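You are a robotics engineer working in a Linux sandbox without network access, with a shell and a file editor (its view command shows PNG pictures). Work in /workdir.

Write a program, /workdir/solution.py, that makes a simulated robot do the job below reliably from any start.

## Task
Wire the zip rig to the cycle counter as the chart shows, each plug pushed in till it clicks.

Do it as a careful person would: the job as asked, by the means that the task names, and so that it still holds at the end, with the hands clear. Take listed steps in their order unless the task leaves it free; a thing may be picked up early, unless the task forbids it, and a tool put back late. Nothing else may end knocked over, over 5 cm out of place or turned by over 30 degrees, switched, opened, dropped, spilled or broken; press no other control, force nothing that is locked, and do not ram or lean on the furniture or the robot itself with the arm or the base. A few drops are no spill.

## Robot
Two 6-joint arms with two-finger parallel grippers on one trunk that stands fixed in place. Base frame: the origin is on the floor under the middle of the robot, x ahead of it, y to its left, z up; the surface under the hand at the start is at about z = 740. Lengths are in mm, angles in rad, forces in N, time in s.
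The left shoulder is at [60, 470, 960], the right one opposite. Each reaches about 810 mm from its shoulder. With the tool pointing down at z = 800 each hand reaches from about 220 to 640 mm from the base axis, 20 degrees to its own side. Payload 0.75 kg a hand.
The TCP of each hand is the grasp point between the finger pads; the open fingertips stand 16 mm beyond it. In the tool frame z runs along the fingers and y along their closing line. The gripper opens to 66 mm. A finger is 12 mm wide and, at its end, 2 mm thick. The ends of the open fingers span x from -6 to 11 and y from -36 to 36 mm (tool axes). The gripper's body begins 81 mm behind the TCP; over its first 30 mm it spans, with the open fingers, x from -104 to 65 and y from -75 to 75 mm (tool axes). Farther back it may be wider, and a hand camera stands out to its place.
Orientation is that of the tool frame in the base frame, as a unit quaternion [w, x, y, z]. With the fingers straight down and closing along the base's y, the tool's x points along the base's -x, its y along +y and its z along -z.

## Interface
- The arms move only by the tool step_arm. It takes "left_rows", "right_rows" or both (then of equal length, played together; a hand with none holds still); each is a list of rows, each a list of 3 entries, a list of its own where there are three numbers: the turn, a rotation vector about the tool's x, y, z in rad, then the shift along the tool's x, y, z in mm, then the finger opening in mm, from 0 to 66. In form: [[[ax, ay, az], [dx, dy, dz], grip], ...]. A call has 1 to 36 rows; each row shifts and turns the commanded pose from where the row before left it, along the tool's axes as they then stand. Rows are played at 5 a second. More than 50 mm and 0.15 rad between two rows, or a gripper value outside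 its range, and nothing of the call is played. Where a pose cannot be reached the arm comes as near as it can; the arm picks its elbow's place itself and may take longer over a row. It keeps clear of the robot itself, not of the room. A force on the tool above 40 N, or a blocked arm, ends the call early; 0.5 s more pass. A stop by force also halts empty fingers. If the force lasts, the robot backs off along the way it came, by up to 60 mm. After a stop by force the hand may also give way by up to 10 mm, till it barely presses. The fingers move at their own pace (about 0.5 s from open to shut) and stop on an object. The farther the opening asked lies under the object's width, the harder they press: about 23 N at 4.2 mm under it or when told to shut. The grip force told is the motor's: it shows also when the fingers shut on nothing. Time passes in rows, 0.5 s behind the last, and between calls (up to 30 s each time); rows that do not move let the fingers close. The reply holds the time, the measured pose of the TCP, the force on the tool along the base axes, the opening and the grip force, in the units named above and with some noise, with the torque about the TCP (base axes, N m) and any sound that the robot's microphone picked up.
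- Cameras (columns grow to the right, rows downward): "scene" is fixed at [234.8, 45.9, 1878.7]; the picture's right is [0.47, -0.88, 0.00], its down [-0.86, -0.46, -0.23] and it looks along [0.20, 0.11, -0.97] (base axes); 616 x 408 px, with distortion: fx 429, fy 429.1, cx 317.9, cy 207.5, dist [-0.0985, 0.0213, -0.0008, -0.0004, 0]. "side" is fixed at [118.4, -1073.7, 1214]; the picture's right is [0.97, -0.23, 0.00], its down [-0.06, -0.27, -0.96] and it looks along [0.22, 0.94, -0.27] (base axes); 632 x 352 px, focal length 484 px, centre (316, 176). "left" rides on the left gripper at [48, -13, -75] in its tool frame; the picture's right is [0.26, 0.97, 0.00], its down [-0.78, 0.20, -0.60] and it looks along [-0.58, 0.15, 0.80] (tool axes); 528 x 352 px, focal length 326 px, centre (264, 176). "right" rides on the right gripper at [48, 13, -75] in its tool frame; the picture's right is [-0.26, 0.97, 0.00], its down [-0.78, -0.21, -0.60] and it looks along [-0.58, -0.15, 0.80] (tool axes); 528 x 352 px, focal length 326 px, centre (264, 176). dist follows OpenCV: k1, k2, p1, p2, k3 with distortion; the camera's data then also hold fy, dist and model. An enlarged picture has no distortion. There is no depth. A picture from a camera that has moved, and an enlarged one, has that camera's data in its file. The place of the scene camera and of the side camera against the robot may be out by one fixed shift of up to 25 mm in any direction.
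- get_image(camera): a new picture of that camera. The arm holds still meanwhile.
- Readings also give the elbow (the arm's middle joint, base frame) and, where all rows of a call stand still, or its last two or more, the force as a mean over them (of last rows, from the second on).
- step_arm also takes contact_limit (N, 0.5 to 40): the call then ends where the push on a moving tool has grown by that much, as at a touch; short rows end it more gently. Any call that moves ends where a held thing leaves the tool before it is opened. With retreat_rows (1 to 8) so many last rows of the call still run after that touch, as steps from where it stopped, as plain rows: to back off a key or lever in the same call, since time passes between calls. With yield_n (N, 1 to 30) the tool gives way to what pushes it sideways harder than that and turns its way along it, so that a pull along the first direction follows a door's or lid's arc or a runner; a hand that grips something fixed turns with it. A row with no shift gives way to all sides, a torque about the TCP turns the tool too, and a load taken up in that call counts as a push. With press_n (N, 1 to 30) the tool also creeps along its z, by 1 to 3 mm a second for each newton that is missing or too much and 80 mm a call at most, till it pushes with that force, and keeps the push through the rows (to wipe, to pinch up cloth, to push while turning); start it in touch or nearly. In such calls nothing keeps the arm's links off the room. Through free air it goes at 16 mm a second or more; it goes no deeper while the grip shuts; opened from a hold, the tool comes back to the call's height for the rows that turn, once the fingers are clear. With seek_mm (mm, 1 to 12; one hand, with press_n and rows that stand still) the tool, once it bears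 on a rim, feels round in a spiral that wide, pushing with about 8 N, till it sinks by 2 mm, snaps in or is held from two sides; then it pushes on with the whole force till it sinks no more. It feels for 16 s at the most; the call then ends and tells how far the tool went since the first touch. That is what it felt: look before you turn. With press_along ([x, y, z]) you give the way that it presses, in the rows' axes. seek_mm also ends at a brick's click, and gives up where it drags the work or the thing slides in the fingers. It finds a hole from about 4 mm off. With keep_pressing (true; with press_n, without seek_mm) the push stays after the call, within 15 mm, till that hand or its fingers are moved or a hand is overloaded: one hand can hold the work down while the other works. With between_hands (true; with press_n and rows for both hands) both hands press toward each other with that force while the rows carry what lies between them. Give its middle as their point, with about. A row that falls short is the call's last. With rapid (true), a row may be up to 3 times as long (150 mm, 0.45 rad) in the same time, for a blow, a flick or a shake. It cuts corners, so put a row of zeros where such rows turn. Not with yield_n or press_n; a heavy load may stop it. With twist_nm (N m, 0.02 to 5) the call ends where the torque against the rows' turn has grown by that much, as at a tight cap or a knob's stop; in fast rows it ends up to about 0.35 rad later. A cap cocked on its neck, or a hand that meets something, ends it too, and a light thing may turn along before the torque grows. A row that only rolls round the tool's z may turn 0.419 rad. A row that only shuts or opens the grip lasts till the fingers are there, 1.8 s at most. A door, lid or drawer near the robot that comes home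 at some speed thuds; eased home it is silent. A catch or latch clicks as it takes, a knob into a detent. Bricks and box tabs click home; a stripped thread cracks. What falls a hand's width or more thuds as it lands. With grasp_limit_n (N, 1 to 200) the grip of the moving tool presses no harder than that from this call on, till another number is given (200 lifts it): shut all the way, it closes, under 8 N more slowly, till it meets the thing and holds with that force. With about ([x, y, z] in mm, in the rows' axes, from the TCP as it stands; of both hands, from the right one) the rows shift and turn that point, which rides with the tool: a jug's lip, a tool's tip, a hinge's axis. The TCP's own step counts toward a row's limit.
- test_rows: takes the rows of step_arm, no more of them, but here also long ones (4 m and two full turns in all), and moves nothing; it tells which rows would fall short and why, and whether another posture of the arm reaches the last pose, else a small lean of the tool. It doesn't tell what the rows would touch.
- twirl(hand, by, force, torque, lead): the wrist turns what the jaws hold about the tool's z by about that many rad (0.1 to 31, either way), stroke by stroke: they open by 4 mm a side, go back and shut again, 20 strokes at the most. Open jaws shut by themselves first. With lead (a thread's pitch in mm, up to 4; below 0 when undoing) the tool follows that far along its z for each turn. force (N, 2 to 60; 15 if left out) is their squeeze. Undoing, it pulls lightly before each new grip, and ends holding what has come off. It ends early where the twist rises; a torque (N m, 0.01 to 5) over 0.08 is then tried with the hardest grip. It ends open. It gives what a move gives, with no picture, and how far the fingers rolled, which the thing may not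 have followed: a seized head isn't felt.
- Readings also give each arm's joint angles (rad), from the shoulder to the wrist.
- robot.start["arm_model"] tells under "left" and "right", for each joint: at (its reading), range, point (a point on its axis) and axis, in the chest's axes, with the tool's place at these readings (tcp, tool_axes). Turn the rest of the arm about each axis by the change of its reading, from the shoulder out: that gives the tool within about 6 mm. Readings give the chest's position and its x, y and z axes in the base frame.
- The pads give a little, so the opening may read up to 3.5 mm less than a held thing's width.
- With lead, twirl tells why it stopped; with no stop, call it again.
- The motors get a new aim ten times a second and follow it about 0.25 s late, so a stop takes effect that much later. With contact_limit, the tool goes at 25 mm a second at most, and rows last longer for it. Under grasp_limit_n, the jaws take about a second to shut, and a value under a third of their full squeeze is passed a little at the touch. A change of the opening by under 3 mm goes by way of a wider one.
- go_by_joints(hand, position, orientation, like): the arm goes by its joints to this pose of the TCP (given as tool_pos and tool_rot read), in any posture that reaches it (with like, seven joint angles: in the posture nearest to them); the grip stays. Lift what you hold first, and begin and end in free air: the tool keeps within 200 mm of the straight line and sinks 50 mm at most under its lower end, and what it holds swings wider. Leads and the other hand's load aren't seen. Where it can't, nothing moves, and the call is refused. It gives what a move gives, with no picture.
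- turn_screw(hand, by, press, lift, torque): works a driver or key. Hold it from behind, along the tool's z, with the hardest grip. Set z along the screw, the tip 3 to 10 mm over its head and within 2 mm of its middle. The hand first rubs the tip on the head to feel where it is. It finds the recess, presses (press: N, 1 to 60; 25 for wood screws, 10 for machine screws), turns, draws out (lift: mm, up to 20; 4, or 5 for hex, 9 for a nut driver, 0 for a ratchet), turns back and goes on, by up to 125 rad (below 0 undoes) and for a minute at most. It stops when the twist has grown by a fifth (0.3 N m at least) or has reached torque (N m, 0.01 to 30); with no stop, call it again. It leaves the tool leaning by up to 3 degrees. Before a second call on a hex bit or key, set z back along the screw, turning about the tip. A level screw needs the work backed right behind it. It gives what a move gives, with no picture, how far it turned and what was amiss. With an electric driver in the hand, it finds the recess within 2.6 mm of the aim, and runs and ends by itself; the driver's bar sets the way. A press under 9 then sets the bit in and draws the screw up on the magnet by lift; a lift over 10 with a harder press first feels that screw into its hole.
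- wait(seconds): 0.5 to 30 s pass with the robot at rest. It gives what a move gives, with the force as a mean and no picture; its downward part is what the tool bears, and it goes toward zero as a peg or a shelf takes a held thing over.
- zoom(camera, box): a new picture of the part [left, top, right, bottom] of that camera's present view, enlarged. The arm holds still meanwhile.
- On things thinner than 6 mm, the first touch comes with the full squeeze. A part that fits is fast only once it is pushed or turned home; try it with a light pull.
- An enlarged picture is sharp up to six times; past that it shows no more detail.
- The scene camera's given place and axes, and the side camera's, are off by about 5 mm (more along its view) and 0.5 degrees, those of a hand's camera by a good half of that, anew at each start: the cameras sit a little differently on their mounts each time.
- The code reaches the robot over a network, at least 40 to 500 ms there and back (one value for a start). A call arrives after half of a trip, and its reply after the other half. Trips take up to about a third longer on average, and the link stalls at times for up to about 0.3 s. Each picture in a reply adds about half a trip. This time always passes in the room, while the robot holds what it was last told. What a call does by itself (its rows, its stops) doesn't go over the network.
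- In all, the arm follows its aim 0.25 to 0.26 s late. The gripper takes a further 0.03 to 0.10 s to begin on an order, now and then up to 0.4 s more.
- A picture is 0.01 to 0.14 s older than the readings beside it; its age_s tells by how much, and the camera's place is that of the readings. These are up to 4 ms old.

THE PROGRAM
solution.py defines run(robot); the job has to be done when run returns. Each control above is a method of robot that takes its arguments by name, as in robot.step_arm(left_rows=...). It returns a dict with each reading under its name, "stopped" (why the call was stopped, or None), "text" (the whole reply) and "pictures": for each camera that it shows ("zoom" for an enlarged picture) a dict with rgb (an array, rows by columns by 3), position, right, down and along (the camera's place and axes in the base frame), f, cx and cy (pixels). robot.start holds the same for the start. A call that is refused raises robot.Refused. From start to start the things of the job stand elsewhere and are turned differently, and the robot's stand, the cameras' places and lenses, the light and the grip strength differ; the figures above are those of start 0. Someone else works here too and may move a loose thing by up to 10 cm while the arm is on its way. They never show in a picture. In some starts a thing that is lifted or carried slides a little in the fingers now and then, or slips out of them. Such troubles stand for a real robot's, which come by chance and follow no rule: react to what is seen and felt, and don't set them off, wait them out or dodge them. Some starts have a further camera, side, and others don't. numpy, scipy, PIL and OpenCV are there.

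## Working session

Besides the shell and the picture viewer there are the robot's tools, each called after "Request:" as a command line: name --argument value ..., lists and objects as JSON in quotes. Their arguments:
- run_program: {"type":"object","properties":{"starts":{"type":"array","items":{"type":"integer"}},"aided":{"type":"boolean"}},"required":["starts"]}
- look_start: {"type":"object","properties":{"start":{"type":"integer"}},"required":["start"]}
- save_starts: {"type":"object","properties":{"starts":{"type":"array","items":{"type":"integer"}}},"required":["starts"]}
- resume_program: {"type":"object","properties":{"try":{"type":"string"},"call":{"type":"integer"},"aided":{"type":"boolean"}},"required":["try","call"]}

Start 0 reads:
time_s: 0.0
left_tool_pos: [395.9, 304.7, 1034.8]
left_tool_rot: [-0.01, 0.0, 1.0, 0.004]
left_ft_force: [-0.6, 0.2, -0.9]
left_torque: [0.01, -0.05, 0.01]
left_width: 65.9
left_grasp_force: 0.1
left_joint angles: [0.457, 0.066, 0.0, 1.574, 0.0, 1.524, 0.456]
left_elbow: [128.9, 434.0, 1254.9]
right_tool_pos: [350.8, 0.5, 997.3]
right_tool_rot: [-0.006, -0.005, 1.0, -0.009]
right_ft_force: [0.1, -0.4, 0.4]
right_torque: [-0.06, -0.02, 0.01]
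right_width: 65.9
right_grasp_force: 0.0
right_joint angles: [1.016, 0.944, 0.0, 0.253, 0.002, 1.965, 1.007]
right_elbow: [206.7, -233.0, 1088.5]
chest position: [-0.1, 0.1, 959.8]
chest axes: [[1.0, 0.0, 0.0], [0.0, 1.0, 0.0], [0.0, 0.0, 1.0]]
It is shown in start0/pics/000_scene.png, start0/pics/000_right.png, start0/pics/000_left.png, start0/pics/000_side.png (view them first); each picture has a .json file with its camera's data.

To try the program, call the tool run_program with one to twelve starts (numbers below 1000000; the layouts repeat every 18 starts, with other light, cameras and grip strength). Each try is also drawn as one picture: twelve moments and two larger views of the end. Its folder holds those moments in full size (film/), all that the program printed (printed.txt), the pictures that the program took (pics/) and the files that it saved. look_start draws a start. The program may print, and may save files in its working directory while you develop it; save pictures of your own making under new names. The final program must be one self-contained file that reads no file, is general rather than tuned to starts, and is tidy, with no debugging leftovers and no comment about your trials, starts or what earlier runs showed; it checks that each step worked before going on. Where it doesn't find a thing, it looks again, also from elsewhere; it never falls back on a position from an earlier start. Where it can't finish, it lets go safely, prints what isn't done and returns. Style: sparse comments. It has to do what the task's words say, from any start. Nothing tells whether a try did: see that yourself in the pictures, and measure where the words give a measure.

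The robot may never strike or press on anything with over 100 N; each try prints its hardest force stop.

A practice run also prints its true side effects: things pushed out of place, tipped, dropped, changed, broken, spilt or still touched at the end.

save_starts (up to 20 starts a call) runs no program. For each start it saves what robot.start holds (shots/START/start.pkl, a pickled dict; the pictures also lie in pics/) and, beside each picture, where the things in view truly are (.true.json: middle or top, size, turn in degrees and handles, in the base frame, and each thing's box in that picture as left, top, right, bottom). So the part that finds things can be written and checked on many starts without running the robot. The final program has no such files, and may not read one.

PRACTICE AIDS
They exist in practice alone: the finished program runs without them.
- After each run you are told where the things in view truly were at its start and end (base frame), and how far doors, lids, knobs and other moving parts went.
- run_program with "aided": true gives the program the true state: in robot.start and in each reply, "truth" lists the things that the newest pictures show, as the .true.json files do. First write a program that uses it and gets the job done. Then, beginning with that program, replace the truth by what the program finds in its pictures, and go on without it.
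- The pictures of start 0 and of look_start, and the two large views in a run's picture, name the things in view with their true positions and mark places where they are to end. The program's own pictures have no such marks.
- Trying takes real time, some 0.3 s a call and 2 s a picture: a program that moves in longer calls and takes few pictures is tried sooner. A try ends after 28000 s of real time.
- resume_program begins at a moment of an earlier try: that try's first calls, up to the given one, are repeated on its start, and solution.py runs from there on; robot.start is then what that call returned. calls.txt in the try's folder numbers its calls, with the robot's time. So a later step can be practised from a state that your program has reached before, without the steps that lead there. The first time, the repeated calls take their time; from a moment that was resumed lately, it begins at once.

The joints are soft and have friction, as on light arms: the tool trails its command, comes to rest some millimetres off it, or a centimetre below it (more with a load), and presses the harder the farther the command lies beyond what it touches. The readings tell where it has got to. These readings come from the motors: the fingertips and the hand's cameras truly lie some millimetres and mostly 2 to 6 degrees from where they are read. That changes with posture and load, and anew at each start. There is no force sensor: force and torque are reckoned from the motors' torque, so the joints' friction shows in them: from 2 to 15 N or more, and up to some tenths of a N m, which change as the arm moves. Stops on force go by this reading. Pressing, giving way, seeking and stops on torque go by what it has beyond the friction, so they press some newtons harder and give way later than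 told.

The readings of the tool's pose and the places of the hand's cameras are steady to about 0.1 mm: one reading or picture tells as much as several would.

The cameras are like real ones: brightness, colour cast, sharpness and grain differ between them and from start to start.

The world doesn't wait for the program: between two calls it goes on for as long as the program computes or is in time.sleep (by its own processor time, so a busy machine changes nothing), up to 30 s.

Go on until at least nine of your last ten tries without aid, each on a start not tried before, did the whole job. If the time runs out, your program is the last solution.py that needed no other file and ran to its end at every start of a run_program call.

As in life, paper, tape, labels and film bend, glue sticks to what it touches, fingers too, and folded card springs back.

```bash
cd /workdir; ls -laR . | head -50; cat start0/pics/*.json; nproc; free -g; python3 -V
```

```text
.:
total 16
drwxr-xr-x  4 agent agent 4096 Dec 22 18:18 .
drwxr-xr-x 22 root  root  4096 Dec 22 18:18 ..
drwxr-xr-x  2 agent agent 4096 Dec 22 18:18 pics
drwxr-xr-x  3 agent agent 4096 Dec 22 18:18 start0

./pics:
total 8
drwxr-xr-x 2 agent agent 4096 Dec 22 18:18 .
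drwxr-xr-x 4 agent agent 4096 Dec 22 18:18 ..

./start0:
total 12
drwxr-xr-x 3 agent agent 4096 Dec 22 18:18 .
drwxr-xr-x 4 agent agent 4096 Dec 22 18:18 ..
drwxr-xr-x 2 agent agent 4096 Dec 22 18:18 pics

./start0/pics:
total 1164
drwxr-xr-x 2 agent agent   4096 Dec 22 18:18 .
drwxr-xr-x 3 agent agent   4096 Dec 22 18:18 ..
-rw-r--r-- 1 agent agent    194 Jan  1  1970 000_left.json
-rw-r--r-- 1 agent agent 257126 Jan  1  1970 000_left.png
-rw-r--r-- 1 agent agent    196 Jan  1  1970 000_right.json
-rw-r--r-- 1 agent agent 247159 Jan  1  1970 000_right.png
-rw-r--r-- 1 agent agent    275 Jan  1  1970 000_scene.json
-rw-r--r-- 1 agent agent 353967 Jan  1  1970 000_scene.png
-rw-r--r-- 1 agent agent    197 Jan  1  1970 000_side.json
-rw-r--r-- 1 agent agent 301945 Jan  1  1970 000_side.png
{"position": [348.6, 291.4, 1110.2], "right": [-0.254, 0.9671, 0.0126], "down": [0.7878, 0.1992, 0.5828], "along": [0.5611, 0.158, -0.8125], "f": 326.3, "cx": 264.0, "cy": 176.0, "age_s": 0.035}{"position": [302.7, 13.1, 1072.0], "right": [0.2471, 0.9688, -0.0218], "down": [0.7849, -0.1868, 0.5909], "along": [0.5684, -0.163, -0.8065], "f": 326.3, "cx": 264.0, "cy": 176.0, "age_s": 0.021}{"position": [234.8, 45.9, 1878.7], "right": [0.4692, -0.8831, 0.0], "down": [-0.8597, -0.4568, -0.2284], "along": [0.2017, 0.1072, -0.9736], "f": 429.0, "cx": 317.9, "cy": 207.5, "fy": 429.1, "dist": [-0.0985, 0.0213, -0.0008, -0.0004, 0], "model": "radial", "age_s": 0.085}{"position": [118.4, -1073.7, 1214.0], "right": [0.9728, -0.2318, 0.0], "down": [-0.0634, -0.2659, -0.9619], "along": [0.223, 0.9357, -0.2733], "f": 483.6, "cx": 316.0, "cy": 176.0, "age_s": 0.062}2
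               total        used        free      shared  buff/cache   available
Mem:               3           0           3           0           0           3
Swap:              0           0           0
Python 3.13.15
```

View /workdir/start0/pics/000_scene.png

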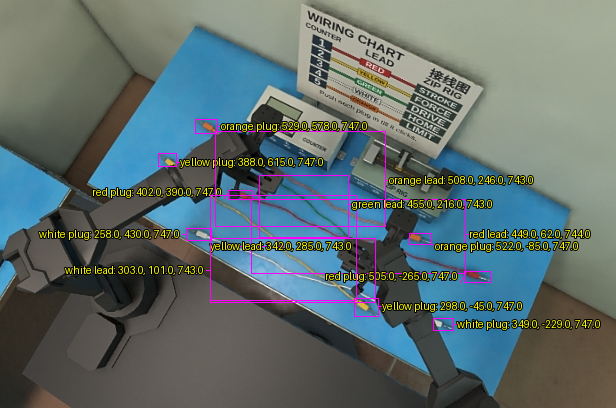

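View /workdir/start0/pics/000_right.png

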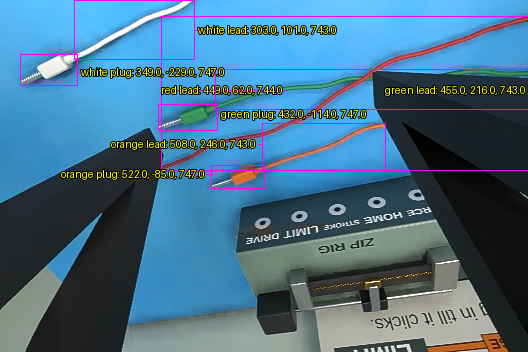

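View /workdir/start0/pics/000_left.png

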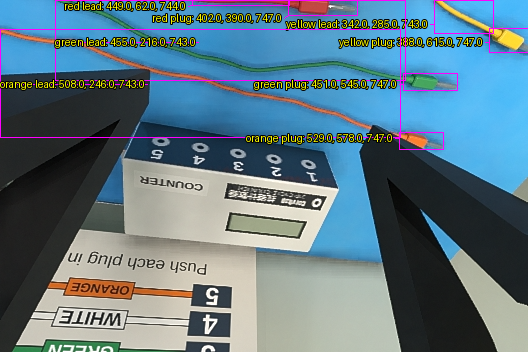

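View /workdir/start0/pics/000_side.png

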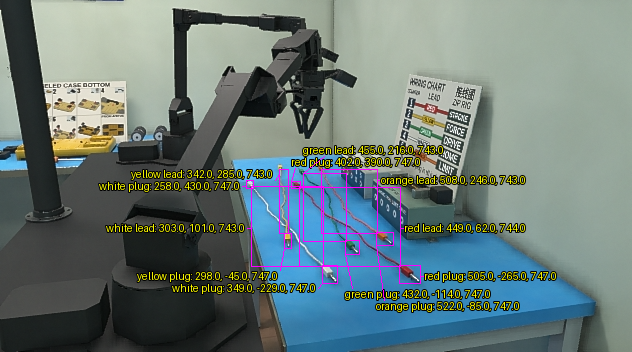

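Request:
save_starts --starts '[0,1,2,3,4,5,6,7,8,9,10,11,12,13,14,15,16,17]'

```text
shots/0: start.pkl, pics/000_scene.true.json, pics/000_right.true.json, pics/000_left.true.json, pics/000_side.true.json
shots/1: start.pkl, pics/000_scene.true.json, pics/000_right.true.json, pics/000_left.true.json, pics/000_side.true.json
shots/2: start.pkl, pics/000_scene.true.json, pics/000_right.true.json, pics/000_left.true.json, pics/000_side.true.json
shots/3: start.pkl, pics/000_scene.true.json, pics/000_right.true.json, pics/000_left.true.json, pics/000_side.true.json
shots/4: start.pkl, pics/000_scene.true.json, pics/000_right.true.json, pics/000_left.true.json, pics/000_side.true.json
shots/5: start.pkl, pics/000_scene.true.json, pics/000_right.true.json, pics/000_left.true.json, pics/000_side.true.json
shots/6: start.pkl, pics/000_scene.true.json, pics/000_right.true.json, pics/000_left.true.json, pics/000_side.true.json
shots/7: start.pkl, pics/000_scene.true.json, pics/000_right.true.json, pics/000_left.true.json, pics/000_side.true.json
shots/8: start.pkl, pics/000_scene.true.json, pics/000_right.true.json, pics/000_left.true.json, pics/000_side.true.json
shots/9: start.pkl, pics/000_scene.true.json, pics/000_right.true.json, pics/000_left.true.json, pics/000_side.true.json
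shots/10: start.pkl, pics/000_scene.true.json, pics/000_right.true.json, pics/000_left.true.json, pics/000_side.true.json
shots/11: start.pkl, pics/000_scene.true.json, pics/000_right.true.json, pics/000_left.true.json, pics/000_side.true.json
shots/12: start.pkl, pics/000_scene.true.json, pics/000_right.true.json, pics/000_left.true.json, pics/000_side.true.json
shots/13: start.pkl, pics/000_scene.true.json, pics/000_right.true.json, pics/000_left.true.json, pics/000_side.true.json
shots/14: start.pkl, pics/000_scene.true.json, pics/000_right.true.json, pics/000_left.true.json, pics/000_side.true.json
shots/15: start.pkl, pics/000_scene.true.json, pics/000_right.true.json, pics/000_left.true.json, pics/000_side.true.json
shots/16: start.pkl, pics/000_scene.true.json, pics/000_right.true.json, pics/000_left.true.json, pics/000_side.true.json
shots/17: start.pkl, pics/000_scene.true.json, pics/000_right.true.json, pics/000_left.true.json, pics/000_side.true.json
```

```bash
cd /workdir; ls shots/0 shots/0/pics; cat shots/0/pics/000_scene.true.json; echo; cat shots/0/pics/000_left.true.json; python3 -c "
import pickle
d=pickle.load(open('shots/0/start.pkl','rb'))
for k,v in d.items():
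    if k=='pictures':
        for c,p in v.items(): print(c,{a:(b.shape if a=='rgb' else b) for a,b in p.items()})
    else: print(k,':',v)
"; pip list 2>/dev/null; fc-list | head
```

```text
shots/0:
pics
start.pkl

shots/0/pics:
000_left.json
000_left.png
000_left.true.json
000_right.json
000_right.png
000_right.true.json
000_scene.json
000_scene.png
000_scene.true.json
000_side.json
000_side.png
000_side.true.json
{"time_s": 0.0, "things": [{"name": "red lead", "centre": [449.0, 62.0, 744.0], "corners": [[500.0, -233.0, 747.0], [407.0, 357.0, 747.0], [407.0, 357.0, 747.0], [500.0, -233.0, 747.0]], "top_z": 747.0, "box": [251, 199, 465, 273]}, {"name": "red plug", "centre": [402.0, 390.0, 747.0], "size": [14.0, 14.0, 70.0], "yaw": 9.0, "tilt": 90, "foot_top_z": [740.0, 754.0], "box": [228, 190, 252, 199]}, {"name": "red plug", "centre": [505.0, -265.0, 747.0], "size": [14.0, 14.0, 70.0], "yaw": -171.0, "tilt": 90, "foot_top_z": [740.0, 754.0], "box": [464, 271, 490, 282]}, {"name": "yellow lead", "centre": [342.0, 285.0, 743.0], "corners": [[384.0, 582.0, 747.0], [384.0, 582.0, 747.0], [303.0, -12.0, 748.0], [303.0, -12.0, 748.0]], "top_z": 748.0, "box": [210, 195, 356, 300]}, {"name": "yellow plug", "centre": [388.0, 615.0, 747.0], "size": [14.0, 14.0, 70.0], "yaw": -8.0, "tilt": 90, "foot_top_z": [740.0, 754.0], "box": [158, 153, 176, 166]}, {"name": "yellow plug", "centre": [298.0, -45.0, 747.0], "size": [14.0, 14.0, 70.0], "yaw": 173.0, "tilt": 88, "foot_top_z": [739.0, 755.0], "box": [354, 298, 378, 316]}, {"name": "green lead", "centre": [455.0, 216.0, 743.0], "corners": [[453.0, 512.0, 747.0], [453.0, 512.0, 747.0], [429.0, -81.0, 747.0], [429.0, -81.0, 747.0]], "top_z": 747.0, "box": [259, 175, 348, 237]}, {"name": "green plug", "centre": [451.0, 545.0, 747.0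], "size": [14.0, 14.0, 70.0], "yaw": 3.0, "tilt": 90, "foot_top_z": [740.0, 754.0]}, {"name": "green plug", "centre": [432.0, -114.0, 747.0], "size": [14.0, 14.0, 70.0], "yaw": -174.0, "tilt": 90, "foot_top_z": [740.0, 754.0]}, {"name": "white lead", "centre": [303.0, 101.0, 743.0], "corners": [[345.0, -196.0, 747.0], [263.0, 398.0, 747.0], [263.0, 398.0, 747.0], [345.0, -196.0, 747.0]], "top_z": 747.0, "box": [210, 238, 375, 302]}, {"name": "white plug", "centre": [258.0, 430.0, 747.0], "size": [14.0, 14.0, 70.0], "yaw": 8.0, "tilt": 90, "foot_top_z": [740.0, 754.0], "box": [186, 228, 211, 240]}, {"name": "white plug", "centre": [349.0, -229.0, 747.0], "size": [14.0, 14.0, 70.0], "yaw": -172.0, "tilt": 90, "foot_top_z": [740.0, 754.0], "box": [433, 318, 453, 330]}, {"name": "orange lead", "centre": [508.0, 246.0, 743.0], "corners": [[517.0, -53.0, 747.0], [527.0, 545.0, 747.0], [527.0, 545.0, 747.0], [517.0, -53.0, 747.0]], "top_z": 747.0, "box": [215, 131, 385, 226]}, {"name": "orange plug", "centre": [529.0, 578.0, 747.0], "size": [14.0, 14.0, 70.0], "yaw": -4.0, "tilt": 90, "foot_top_z": [740.0, 754.0], "box": [195, 119, 217, 133]}, {"name": "orange plug", "centre": [522.0, -85.0, 747.0], "size": [14.0, 14.0, 70.0], "yaw": -171.0, "tilt": 90, "foot_top_z": [740.0, 754.0], "box": [409, 233, 431, 244]}]}
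{"time_s": 0.0, "things": [{"name": "red lead", "centre": [449.0, 62.0, 744.0], "corners": [[500.0, -233.0, 747.0], [407.0, 357.0, 747.0], [407.0, 357.0, 747.0], [500.0, -233.0, 747.0]], "top_z": 747.0, "box": [192, 0, 289, 5]}, {"name": "red plug", "centre": [402.0, 390.0, 747.0], "size": [14.0, 14.0, 70.0], "yaw": 9.0, "tilt": 90, "foot_top_z": [740.0, 754.0], "box": [288, 0, 357, 15]}, {"name": "red plug", "centre": [505.0, -265.0, 747.0], "size": [14.0, 14.0, 70.0], "yaw": -171.0, "tilt": 90, "foot_top_z": [740.0, 754.0]}, {"name": "yellow lead", "centre": [342.0, 285.0, 743.0], "corners": [[384.0, 582.0, 747.0], [384.0, 582.0, 747.0], [303.0, -12.0, 748.0], [303.0, -12.0, 748.0]], "top_z": 748.0, "box": [434, 0, 493, 33]}, {"name": "yellow plug", "centre": [388.0, 615.0, 747.0], "size": [14.0, 14.0, 70.0], "yaw": -8.0, "tilt": 90, "foot_top_z": [740.0, 754.0], "box": [489, 28, 528, 52]}, {"name": "yellow plug", "centre": [298.0, -45.0, 747.0], "size": [14.0, 14.0, 70.0], "yaw": 173.0, "tilt": 88, "foot_top_z": [739.0, 755.0]}, {"name": "green lead", "centre": [455.0, 216.0, 743.0], "corners": [[453.0, 512.0, 747.0], [453.0, 512.0, 747.0], [429.0, -81.0, 747.0], [429.0, -81.0, 747.0]], "top_z": 747.0, "box": [55, 0, 405, 80]}, {"name": "green plug", "centre": [451.0, 545.0, 747.0], "size": [14.0, 14.0, 70.0], "yaw": 3.0, "tilt": 90, "foot_top_z": [740.0, 754.0], "box": [403, 73, 457, 90]}, {"name": "green plug", "centre": [432.0, -114.0, 747.0], "size": [14.0, 14.0, 70.0], "yaw": -174.0, "tilt": 90, "foot_top_z": [740.0, 754.0]}, {"name": "white lead", "centre": [303.0, 101.0, 743.0], "corners": [[345.0, -196.0, 747.0], [263.0, 398.0, 747.0], [263.0, 398.0, 747.0], [345.0, -196.0, 747.0]], "top_z": 747.0}, {"name": "white plug", "centre": [258.0, 430.0, 747.0], "size":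 [14.0, 14.0, 70.0], "yaw": 8.0, "tilt": 90, "foot_top_z": [740.0, 754.0]}, {"name": "white plug", "centre": [349.0, -229.0, 747.0], "size": [14.0, 14.0, 70.0], "yaw": -172.0, "tilt": 90, "foot_top_z": [740.0, 754.0]}, {"name": "orange lead", "centre": [508.0, 246.0, 743.0], "corners": [[517.0, -53.0, 747.0], [527.0, 545.0, 747.0], [527.0, 545.0, 747.0], [517.0, -53.0, 747.0]], "top_z": 747.0, "box": [0, 29, 400, 137]}, {"name": "orange plug", "centre": [529.0, 578.0, 747.0], "size": [14.0, 14.0, 70.0], "yaw": -4.0, "tilt": 90, "foot_top_z": [740.0, 754.0], "box": [399, 132, 443, 149]}, {"name": "orange plug", "centre": [522.0, -85.0, 747.0], "size": [14.0, 14.0, 70.0], "yaw": -171.0, "tilt": 90, "foot_top_z": [740.0, 754.0]}]}stopped : None
text : time_s: 0.0
left_tool_pos: [395.9, 304.7, 1034.8]
left_tool_rot: [-0.01, 0.0, 1.0, 0.004]
left_ft_force: [-0.6, 0.2, -0.9]
left_torque: [0.01, -0.05, 0.01]
left_width: 65.9
left_grasp_force: 0.1
left_joint angles: [0.457, 0.066, 0.0, 1.574, 0.0, 1.524, 0.456]
left_elbow: [128.9, 434.0, 1254.9]
right_tool_pos: [350.8, 0.5, 997.3]
right_tool_rot: [-0.006, -0.005, 1.0, -0.009]
right_ft_force: [0.1, -0.4, 0.4]
right_torque: [-0.06, -0.02, 0.01]
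right_width: 65.9
right_grasp_force: 0.0
right_joint angles: [1.016, 0.944, 0.0, 0.253, 0.002, 1.965, 1.007]
right_elbow: [206.7, -233.0, 1088.5]
chest position: [-0.1, 0.1, 959.8]
chest axes: [[1.0, 0.0, 0.0], [0.0, 1.0, 0.0], [0.0, 0.0, 1.0]]
time_s : 0.0
left_tool_pos : [395.9, 304.7, 1034.8]
left_tool_rot : [-0.01, 0.0, 1.0, 0.004]
left_ft_force : [-0.6, 0.2, -0.9]
left_torque : [0.01, -0.05, 0.01]
left_width : 65.9
left_grasp_force : 0.1
left_joint angles : [0.457, 0.066, 0.0, 1.574, 0.0, 1.524, 0.456]
left_elbow : [128.9, 434.0, 1254.9]
right_tool_pos : [350.8, 0.5, 997.3]
right_tool_rot : [-0.006, -0.005, 1.0, -0.009]
right_ft_force : [0.1, -0.4, 0.4]
right_torque : [-0.06, -0.02, 0.01]
right_width : 65.9
right_grasp_force : 0.0
right_joint angles : [1.016, 0.944, 0.0, 0.253, 0.002, 1.965, 1.007]
right_elbow : [206.7, -233.0, 1088.5]
chest position : [-0.1, 0.1, 959.8]
chest axes : [[1.0, 0.0, 0.0], [0.0, 1.0, 0.0], [0.0, 0.0, 1.0]]
scene {'position': array([ 234.8,   45.9, 1878.7]), 'right': array([ 0.4692, -0.8831,  0.    ]), 'down': array([-0.8597, -0.4568, -0.2284]), 'along': array([ 0.2017,  0.1072, -0.9736]), 'f': 429.0, 'cx': 317.9, 'cy': 207.5, 'fy': 429.1, 'dist': array([-0.0985,  0.0213, -0.0008, -0.0004,  0.    ]), 'model': 'radial', 'age_s': 0.085, 'rgb': (408, 616, 3)}
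right {'position': array([ 302.7,   13.1, 1072. ]), 'right': array([ 0.2471,  0.9688, -0.0218]), 'down': array([ 0.7849, -0.1868,  0.5909]), 'along': array([ 0.5684, -0.163 , -0.8065]), 'f': 326.3, 'cx': 264.0, 'cy': 176.0, 'age_s': 0.021, 'rgb': (352, 528, 3)}
left {'position': array([ 348.6,  291.4, 1110.2]), 'right': array([-0.254 ,  0.9671,  0.0126]), 'down': array([0.7878, 0.1992, 0.5828]), 'along': array([ 0.5611,  0.158 , -0.8125]), 'f': 326.3, 'cx': 264.0, 'cy': 176.0, 'age_s': 0.035, 'rgb': (352, 528, 3)}
side {'position': array([  118.4, -1073.7,  1214. ]), 'right': array([ 0.9728, -0.2318,  0.    ]), 'down': array([-0.0634, -0.2659, -0.9619]), 'along': array([ 0.223 ,  0.9357, -0.2733]), 'f': 483.6, 'cx': 316.0, 'cy': 176.0, 'age_s': 0.062, 'rgb': (352, 632, 3)}
arm_model : {'left': {'at': [0.45675, 0.06667, 0.0, 1.57376, 0.00035, 1.5235, 0.45501], 'range': [[-3.05433, 3.05433], [-1.81514, 1.22173], [0.0, 0.0], [0.03491, 3.10669], [-3.05433, 3.05433], [-1.8326, 2.19911], [-3.05433, 3.05433]], 'point': [[60.0, 470.0, -48.0], [60.0, 470.0, 0.0], [60.0, 470.0, 0.0], [131.3, 435.0, 295.4], [310.4, 347.0, 281.4], [399.9, 303.0, 274.5], [397.8, 304.0, 169.7]], 'axis': [[0.0, 0.0, -1.0], [0.441, 0.8975, 0.0], [0.0, 0.0, 0.0], [0.441, 0.8975, 0.0], [-0.8953, 0.4399, 0.0697], [0.441, 0.8975, -0.0004], [0.0204, -0.0095, 0.9997]], 'slides': [False, False, False, False, False, False, False], 'tcp': [395.9, 304.9, 74.8], 'tool_axes': [[-0.9998, 0.0007, 0.0196], [0.0009, 1.0, 0.0095], [-0.0196, 0.0095, -0.9998]]}, 'right': {'at': [1.01665, 0.94422, 0.0, 0.2536, 0.00192, 1.96576, 1.00653], 'range': [[-3.05433, 3.05433], [-1.81514, 1.22173], [0.0, 0.0], [0.03491, 3.10669], [-3.05433, 3.05433], [-1.8326, 2.19911], [-3.05433, 3.05433]], 'point': [[60.0, -470.0, -48.1], [60.0, -470.0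, 0.0], [60.0, -470.0, 0.0], [206.3, -233.7, 127.7], [304.3, -75.3, 200.5], [353.3, 3.9, 237.0], [351.9, 2.0, 132.2]], 'axis': [[0.0, 0.0, 1.0], [-0.8503, 0.5262, 0.0], [0.0, 0.0, 0.0], [-0.8503, 0.5262, 0.0], [0.4901, 0.7919, 0.3643], [-0.8507, 0.5257, 0.0017], [-0.013, -0.0178, -0.9998]], 'slides': [False, False, False, False, False, False, False], 'tcp': [350.8, 0.3, 37.3], 'tool_axes': [[-0.9999, -0.0098, 0.0124], [-0.01, 0.9998, -0.0177], [-0.0122, -0.0178, -0.9998]]}}bash: fc-list: command not found
```

View /workdir/w/sc0.png

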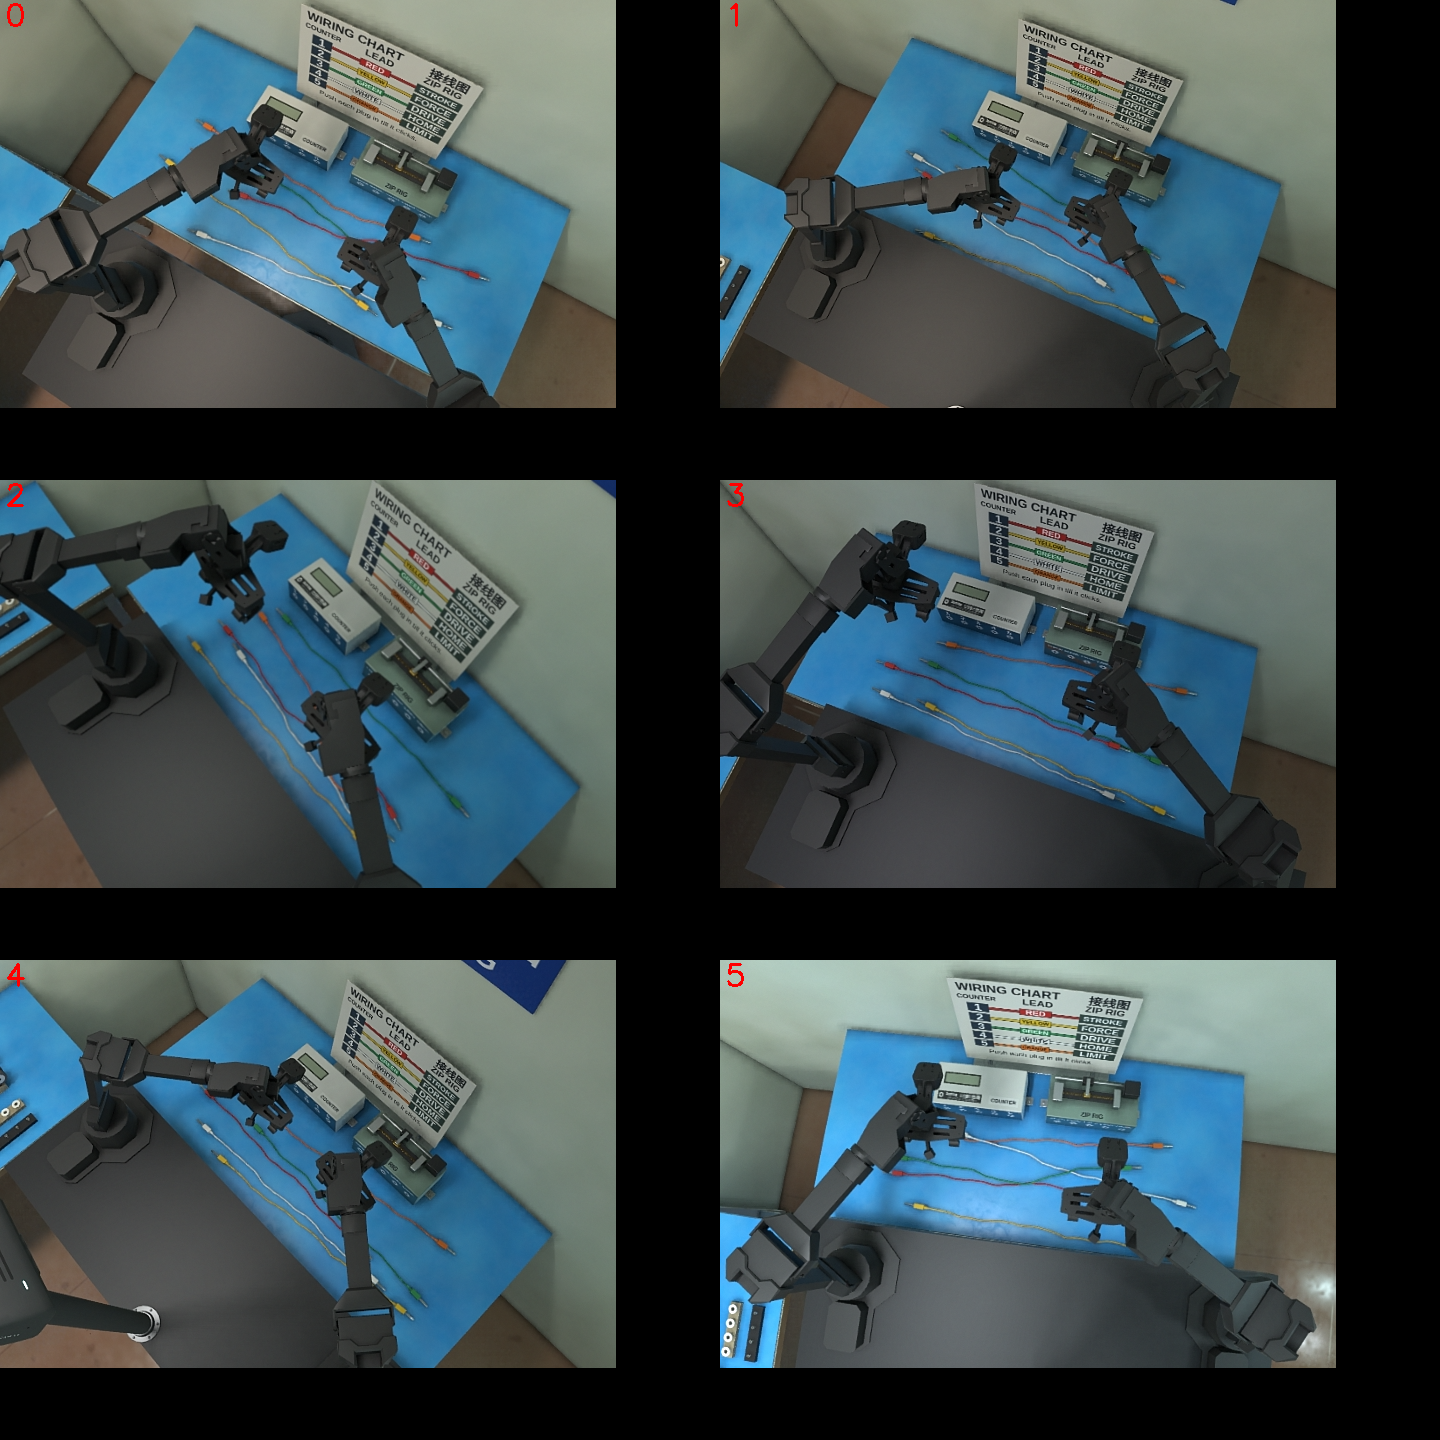

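View /workdir/w/sc1.png

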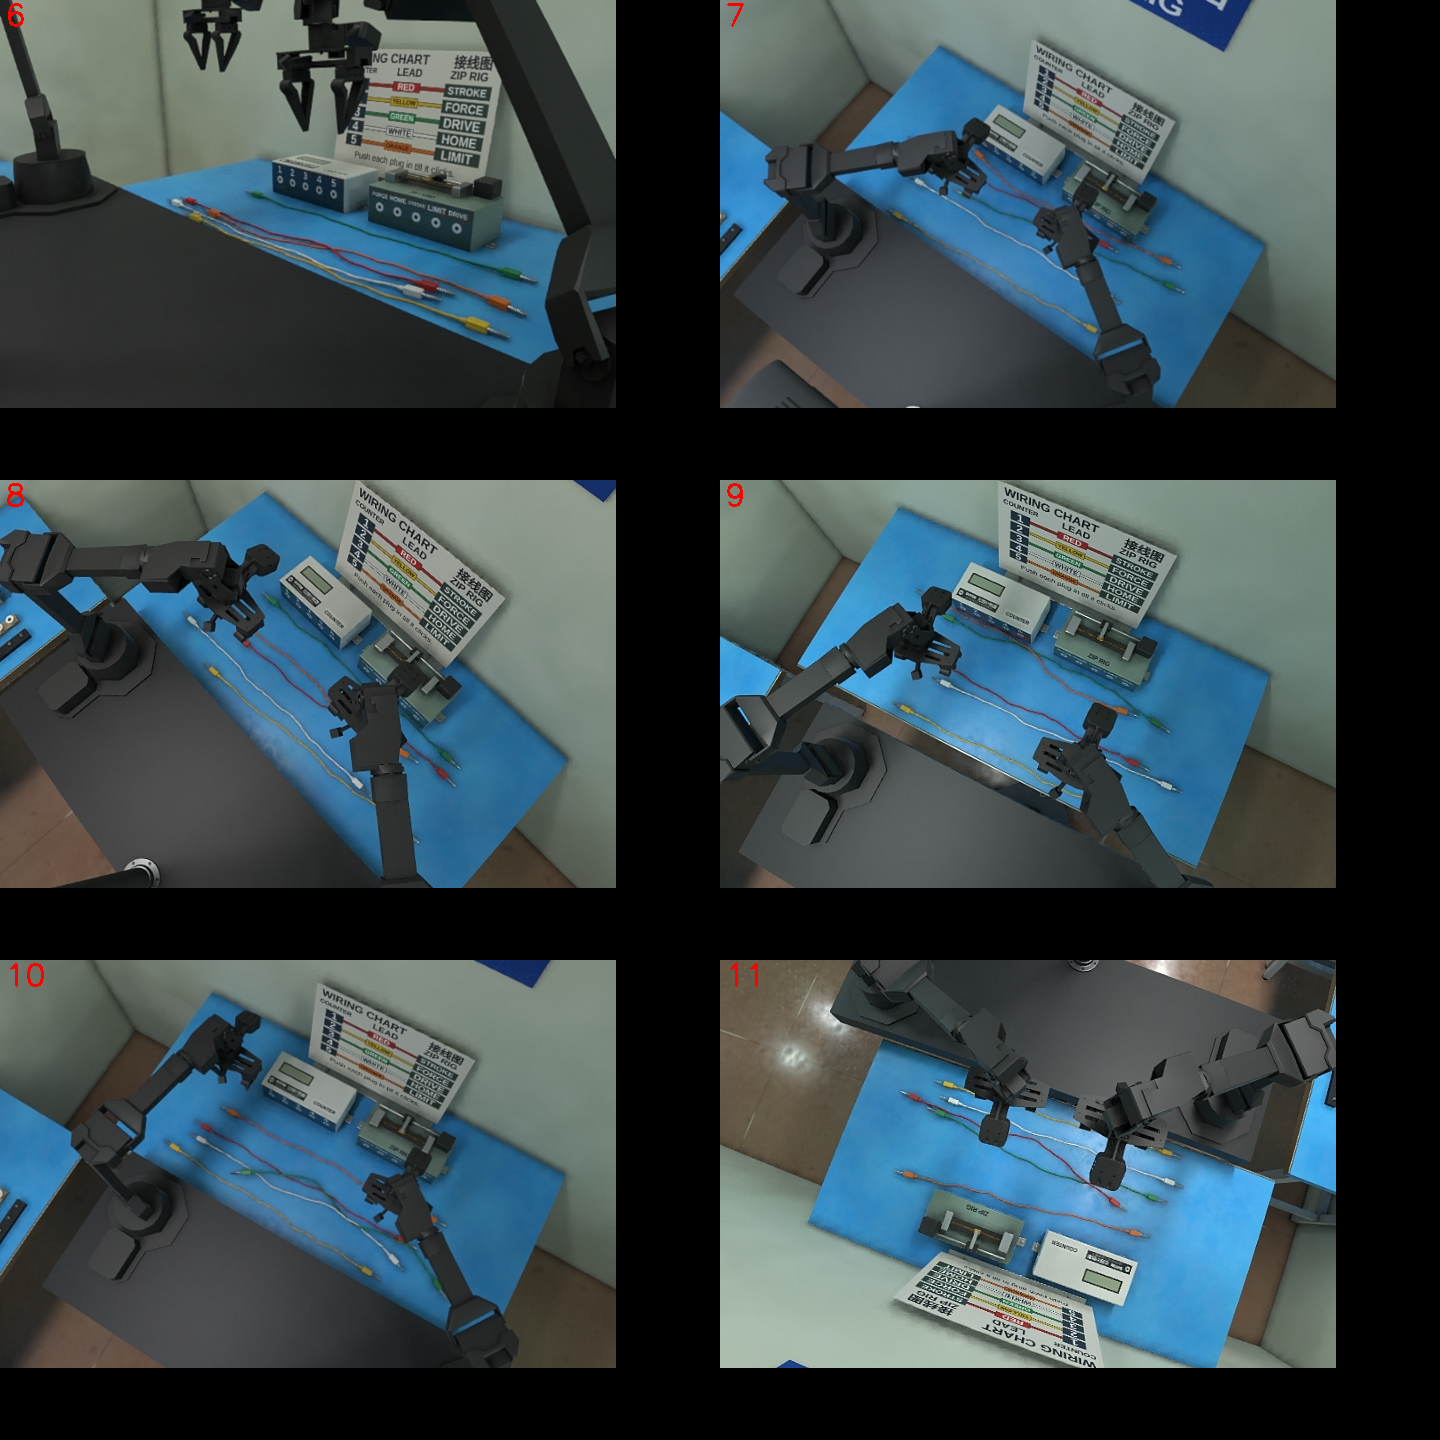

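View /workdir/w/sc2.png

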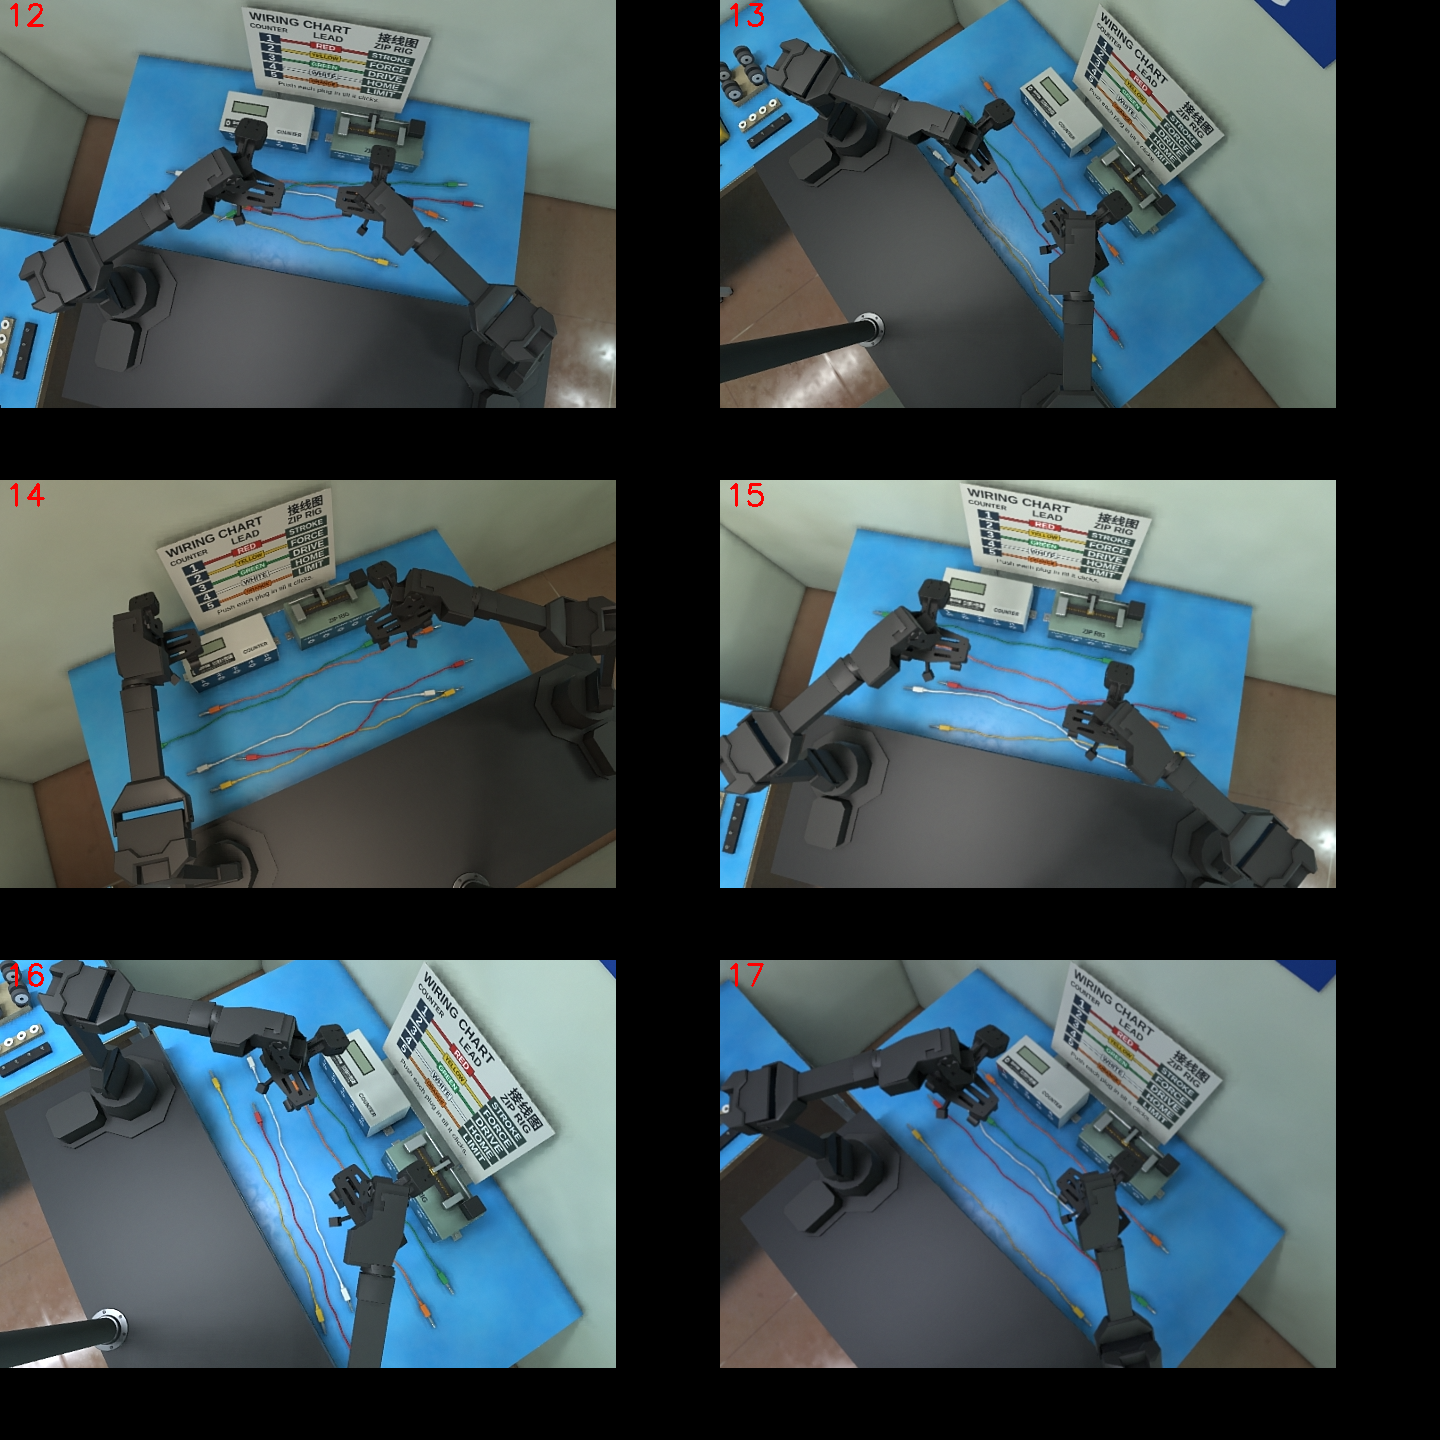

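```bash
cd /workdir; python3 -c "
import pickle,numpy as np,cv2,json
for cam in ('right','left','side'):
    ims=[]
    for s in range(18):
        d=pickle.load(open(f'shots/{s}/start.pkl','rb'))
        p=d['pictures'][cam]
        im=np.zeros((352,632 if cam=='side' else 528,3),np.uint8);r=p['rgb'][:352,:632];im[:r.shape[0],:r.shape[1]]=r[...,::-1]
        if cam!='side': im=im[::-1,::-1].copy()
        else: print(s,p['position'],p['along'],p['f'])
        cv2.putText(im,str(s),(5,25),0,1,(0,0,255),2)
        ims.append(im)
    cv2.imwrite(f'w/{cam}.png',np.vstack([np.hstack(ims[i:i+3]) for i in range(0,18,3)]))
for s in range(18):
    t=json.load(open(f'shots/{s}/pics/000_scene.true.json'))['things']
    print(s,[ (x['name'][:1],*map(int,x['centre'][:2]),int(x['yaw'])) for x in t if 'plug' in x['name']], set(x['centre'][2] for x in t if 'plug' in x['name']), [x['name'] for x in t if 'plug' not in x['name'] and 'lead' not in x['name']])
"
```

```text
0 [  118.4 -1073.7  1214. ] [ 0.223   0.9357 -0.2733] 483.6
1 [  42.7 -804.2 1171.4] [ 0.3412  0.861  -0.3771] 389.6
2 [ 122.5 -739.4 1126.6] [ 0.2488  0.9141 -0.3203] 398.1
3 [ 481.3  991.9 1297.8] [-0.1242 -0.8542 -0.505 ] 372.8
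4 [  518.  -1200.6  1322.9] [-0.1252  0.9106 -0.394 ] 483.6
5 [ 556.3 -764.8 1293.6] [-0.1878  0.8176 -0.5444] 390.3
6 [ 127.9  -86.6 2138.7] [ 0.2438  0.1832 -0.9524] 483.6
7 [ 315.4 1023.1 1112.7] [ 0.0401 -0.953  -0.3004] 412.9
8 [  362.5 -1560.9  1289.9] [ 0.0026  0.9661 -0.258 ] 483.6
9 [ 119.5 1021.  1167. ] [ 0.3277 -0.8885 -0.3212] 451.5
10 [ 401.3 -775.4 1124.5] [-0.04    0.9464 -0.3205] 391.8
11 [ 204.5  769.9 1467.1] [ 0.238  -0.6819 -0.6917] 331.1
12 [-421.7 -761.1 1619.3] [ 0.6073  0.5802 -0.5428] 483.6
13 [ 397.2  871.5 1271.6] [-0.0382 -0.8723 -0.4875] 358.5
14 [ 427.6 1044.9 1107.5] [-0.0693 -0.9492 -0.3071] 396.3
15 [  322.7 -1225.2  1200.8] [ 0.0217  0.9621 -0.2719] 483.6
16 [ 218.3  945.  1108.8] [ 0.1694 -0.9377 -0.3033] 403.1
17 [ 334.5 1072.7 1156.7] [ 0.0237 -0.9312 -0.3637] 380.2
0 [('r', 402, 390, 9), ('r', 505, -265, -171), ('y', 388, 615, -8), ('y', 298, -45, 173), ('g', 451, 545, 3), ('g', 432, -114, -174), ('w', 258, 430, 8), ('w', 349, -229, -172), ('o', 529, 578, -4), ('o', 522, -85, -171)] {747.0} []
1 [('r', 354, 389, -8), ('r', 325, -276, 177), ('y', 198, 303, 3), ('y', 227, -362, -177), ('g', 492, 372, -8), ('g', 400, -288, 172), ('w', 393, 438, -6), ('w', 268, -207, 169), ('o', 409, 283, -5), ('o', 350, -380, 175)] {747.0} []
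2 [('r', 323, 483, 2), ('r', 339, -174, 166), ('y', 229, 495, 1), ('y', 244, -171, -179), ('g', 469, 409, 0), ('g', 475, -257, -179), ('w', 308, 397, -4), ('w', 256, -267, 176), ('o', 423, 455, -6), ('o', 298, -183, -173)] {747.0} []
3 [('r', 345, 546, -1), ('r', 336, -120, 179), ('y', 277, 390, -7), ('y', 215, -274, 173), ('g', 388, 432, -5), ('g', 333, -232, 175), ('w', 266, 521, -5), ('w', 211, -143, 176), ('o', 458, 408, 7), ('o', 542, -253, -173)] {747.0} []
4 [('r', 335, 430, 0), ('r', 331, -236, 180), ('y', 226, 237, 6), ('y', 291, -425, -174), ('g', 366, 238, -2), ('g', 346, -427, 178), ('w', 257, 344, 3), ('w', 295, -320, -177), ('o', 416, 272, 7), ('o', 499, -388, -173)] {747.0} []
5 [('r', 326, 455, 2), ('r', 351, -210, -178), ('y', 242, 378, -4), ('y', 201, -286, 176), ('g', 371, 448, 1), ('g', 423, -204, -172), ('w', 462, 286, -12), ('w', 339, -368, 170), ('o', 439, 376, 5), ('o', 497, -288, -175)] {747.0} []
6 [('r', 374, 530, 2), ('r', 397, -133, -174), ('y', 318, 420, 2), ('y', 344, -245, -177), ('g', 518, 459, 1), ('g', 528, -207, -179), ('w', 343, 538, 0), ('w', 366, -127, -172), ('o', 364, 416, -4), ('o', 420, -238, 173)] {747.0} []
7 [('r', 423, 518, 5), ('r', 475, -146, -176), ('y', 203, 419, 4), ('y', 254, -245, -176), ('g', 367, 294, 10), ('g', 479, -363, -170), ('w', 321, 434, 3), ('w', 355, -231, -177), ('o', 498, 339, -12), ('o', 536, -320, -171)] {747.0} []
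8 [('r', 345, 322, 7), ('r', 473, -321, -179), ('y', 227, 314, 7), ('y', 303, -348, -173), ('g', 488, 366, 2), ('g', 515, -299, -178), ('w', 279, 479, 2), ('w', 301, -187, -178), ('o', 380, 445, 5), ('o', 442, -215, -167)] {747.0} []
9 [('r', 407, 483, -1), ('r', 398, -183, 179), ('y', 257, 445, 0), ('y', 259, -221, -180), ('g', 539, 467, -1), ('g', 520, -195, 171), ('w', 367, 382, 1), ('w', 382, -284, -179), ('o', 570, 555, -2), ('o', 512, -100, -173)] {747.0} []
10 [('r', 351, 508, -1), ('r', 341, -158, 179), ('y', 255, 552, -3), ('y', 220, -113, 177), ('g', 288, 332, 32), ('g', 276, -295, 152), ('w', 312, 497, 0), ('w', 281, -161, 161), ('o', 428, 465, 1), ('o', 436, -201, -179)] {747.0, 749.0} []
11 [('r', 396, 322, -18), ('r', 307, -329, 176), ('y', 211, 416, 3), ('y', 242, -249, -177), ('g', 345, 419, 0), ('g', 325, -240, 176), ('w', 287, 449, -1), ('w', 281, -217, 179), ('o', 453, 403, 6), ('o', 519, -260, -174)] {747.0} []
12 [('r', 336, 262, -3), ('r', 461, -375, -178), ('y', 317, 503, -5), ('y', 255, -160, 175), ('g', 303, 296, 36), ('g', 511, -323, -169), ('w', 397, 470, 3), ('w', 376, -194, 171), ('o', 447, 385, -3), ('o', 410, -278, 169)] {747.0, 751.0} []
13 [('r', 331, 239, -3), ('r', 297, -426, 177), ('y', 206, 234, 2), ('y', 213, -432, -180), ('g', 362, 377, 0), ('g', 359, -289, 180), ('w', 210, 329, 10), ('o', 469, 420, -2), ('o', 446, -246, 178)] {747.0} []
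14 [('r', 299, 345, -17), ('r', 301, -303, 175), ('y', 256, 431, -2), ('y', 239, -235, 178), ('g', 420, 563, 5), ('g', 464, -99, -176), ('w', 321, 472, -1), ('w', 258, -183, 164), ('o', 458, 390, -2), ('o', 431, -275, 178)] {747.0} []
15 [('r', 334, 286, -1), ('r', 380, -371, 174), ('y', 213, 279, 6), ('y', 277, -383, -174), ('g', 494, 524, 0), ('g', 490, -142, 180), ('w', 301, 378, 6), ('w', 208, -270, 172), ('o', 442, 358, -9), ('o', 341, -298, 178)] {747.0} []
16 [('r', 310, 309, -8), ('y', 258, 451, -2), ('y', 200, -211, 168), ('g', 474, 379, 2), ('g', 495, -286, -178), ('w', 368, 459, -8), ('w', 276, -201, 172), ('o', 432, 339, -1), ('o', 418, -327, 179)] {747.0} []
17 [('r', 334, 521, -1), ('r', 325, -144, -178), ('y', 233, 494, -2), ('y', 206, -171, 178), ('g', 404, 379, 4), ('g', 337, -268, -177), ('w', 387, 600, -2), ('w', 381, -66, 179), ('o', 496, 472, -2), ('o', 477, -194, 178)] {747.0} []
```

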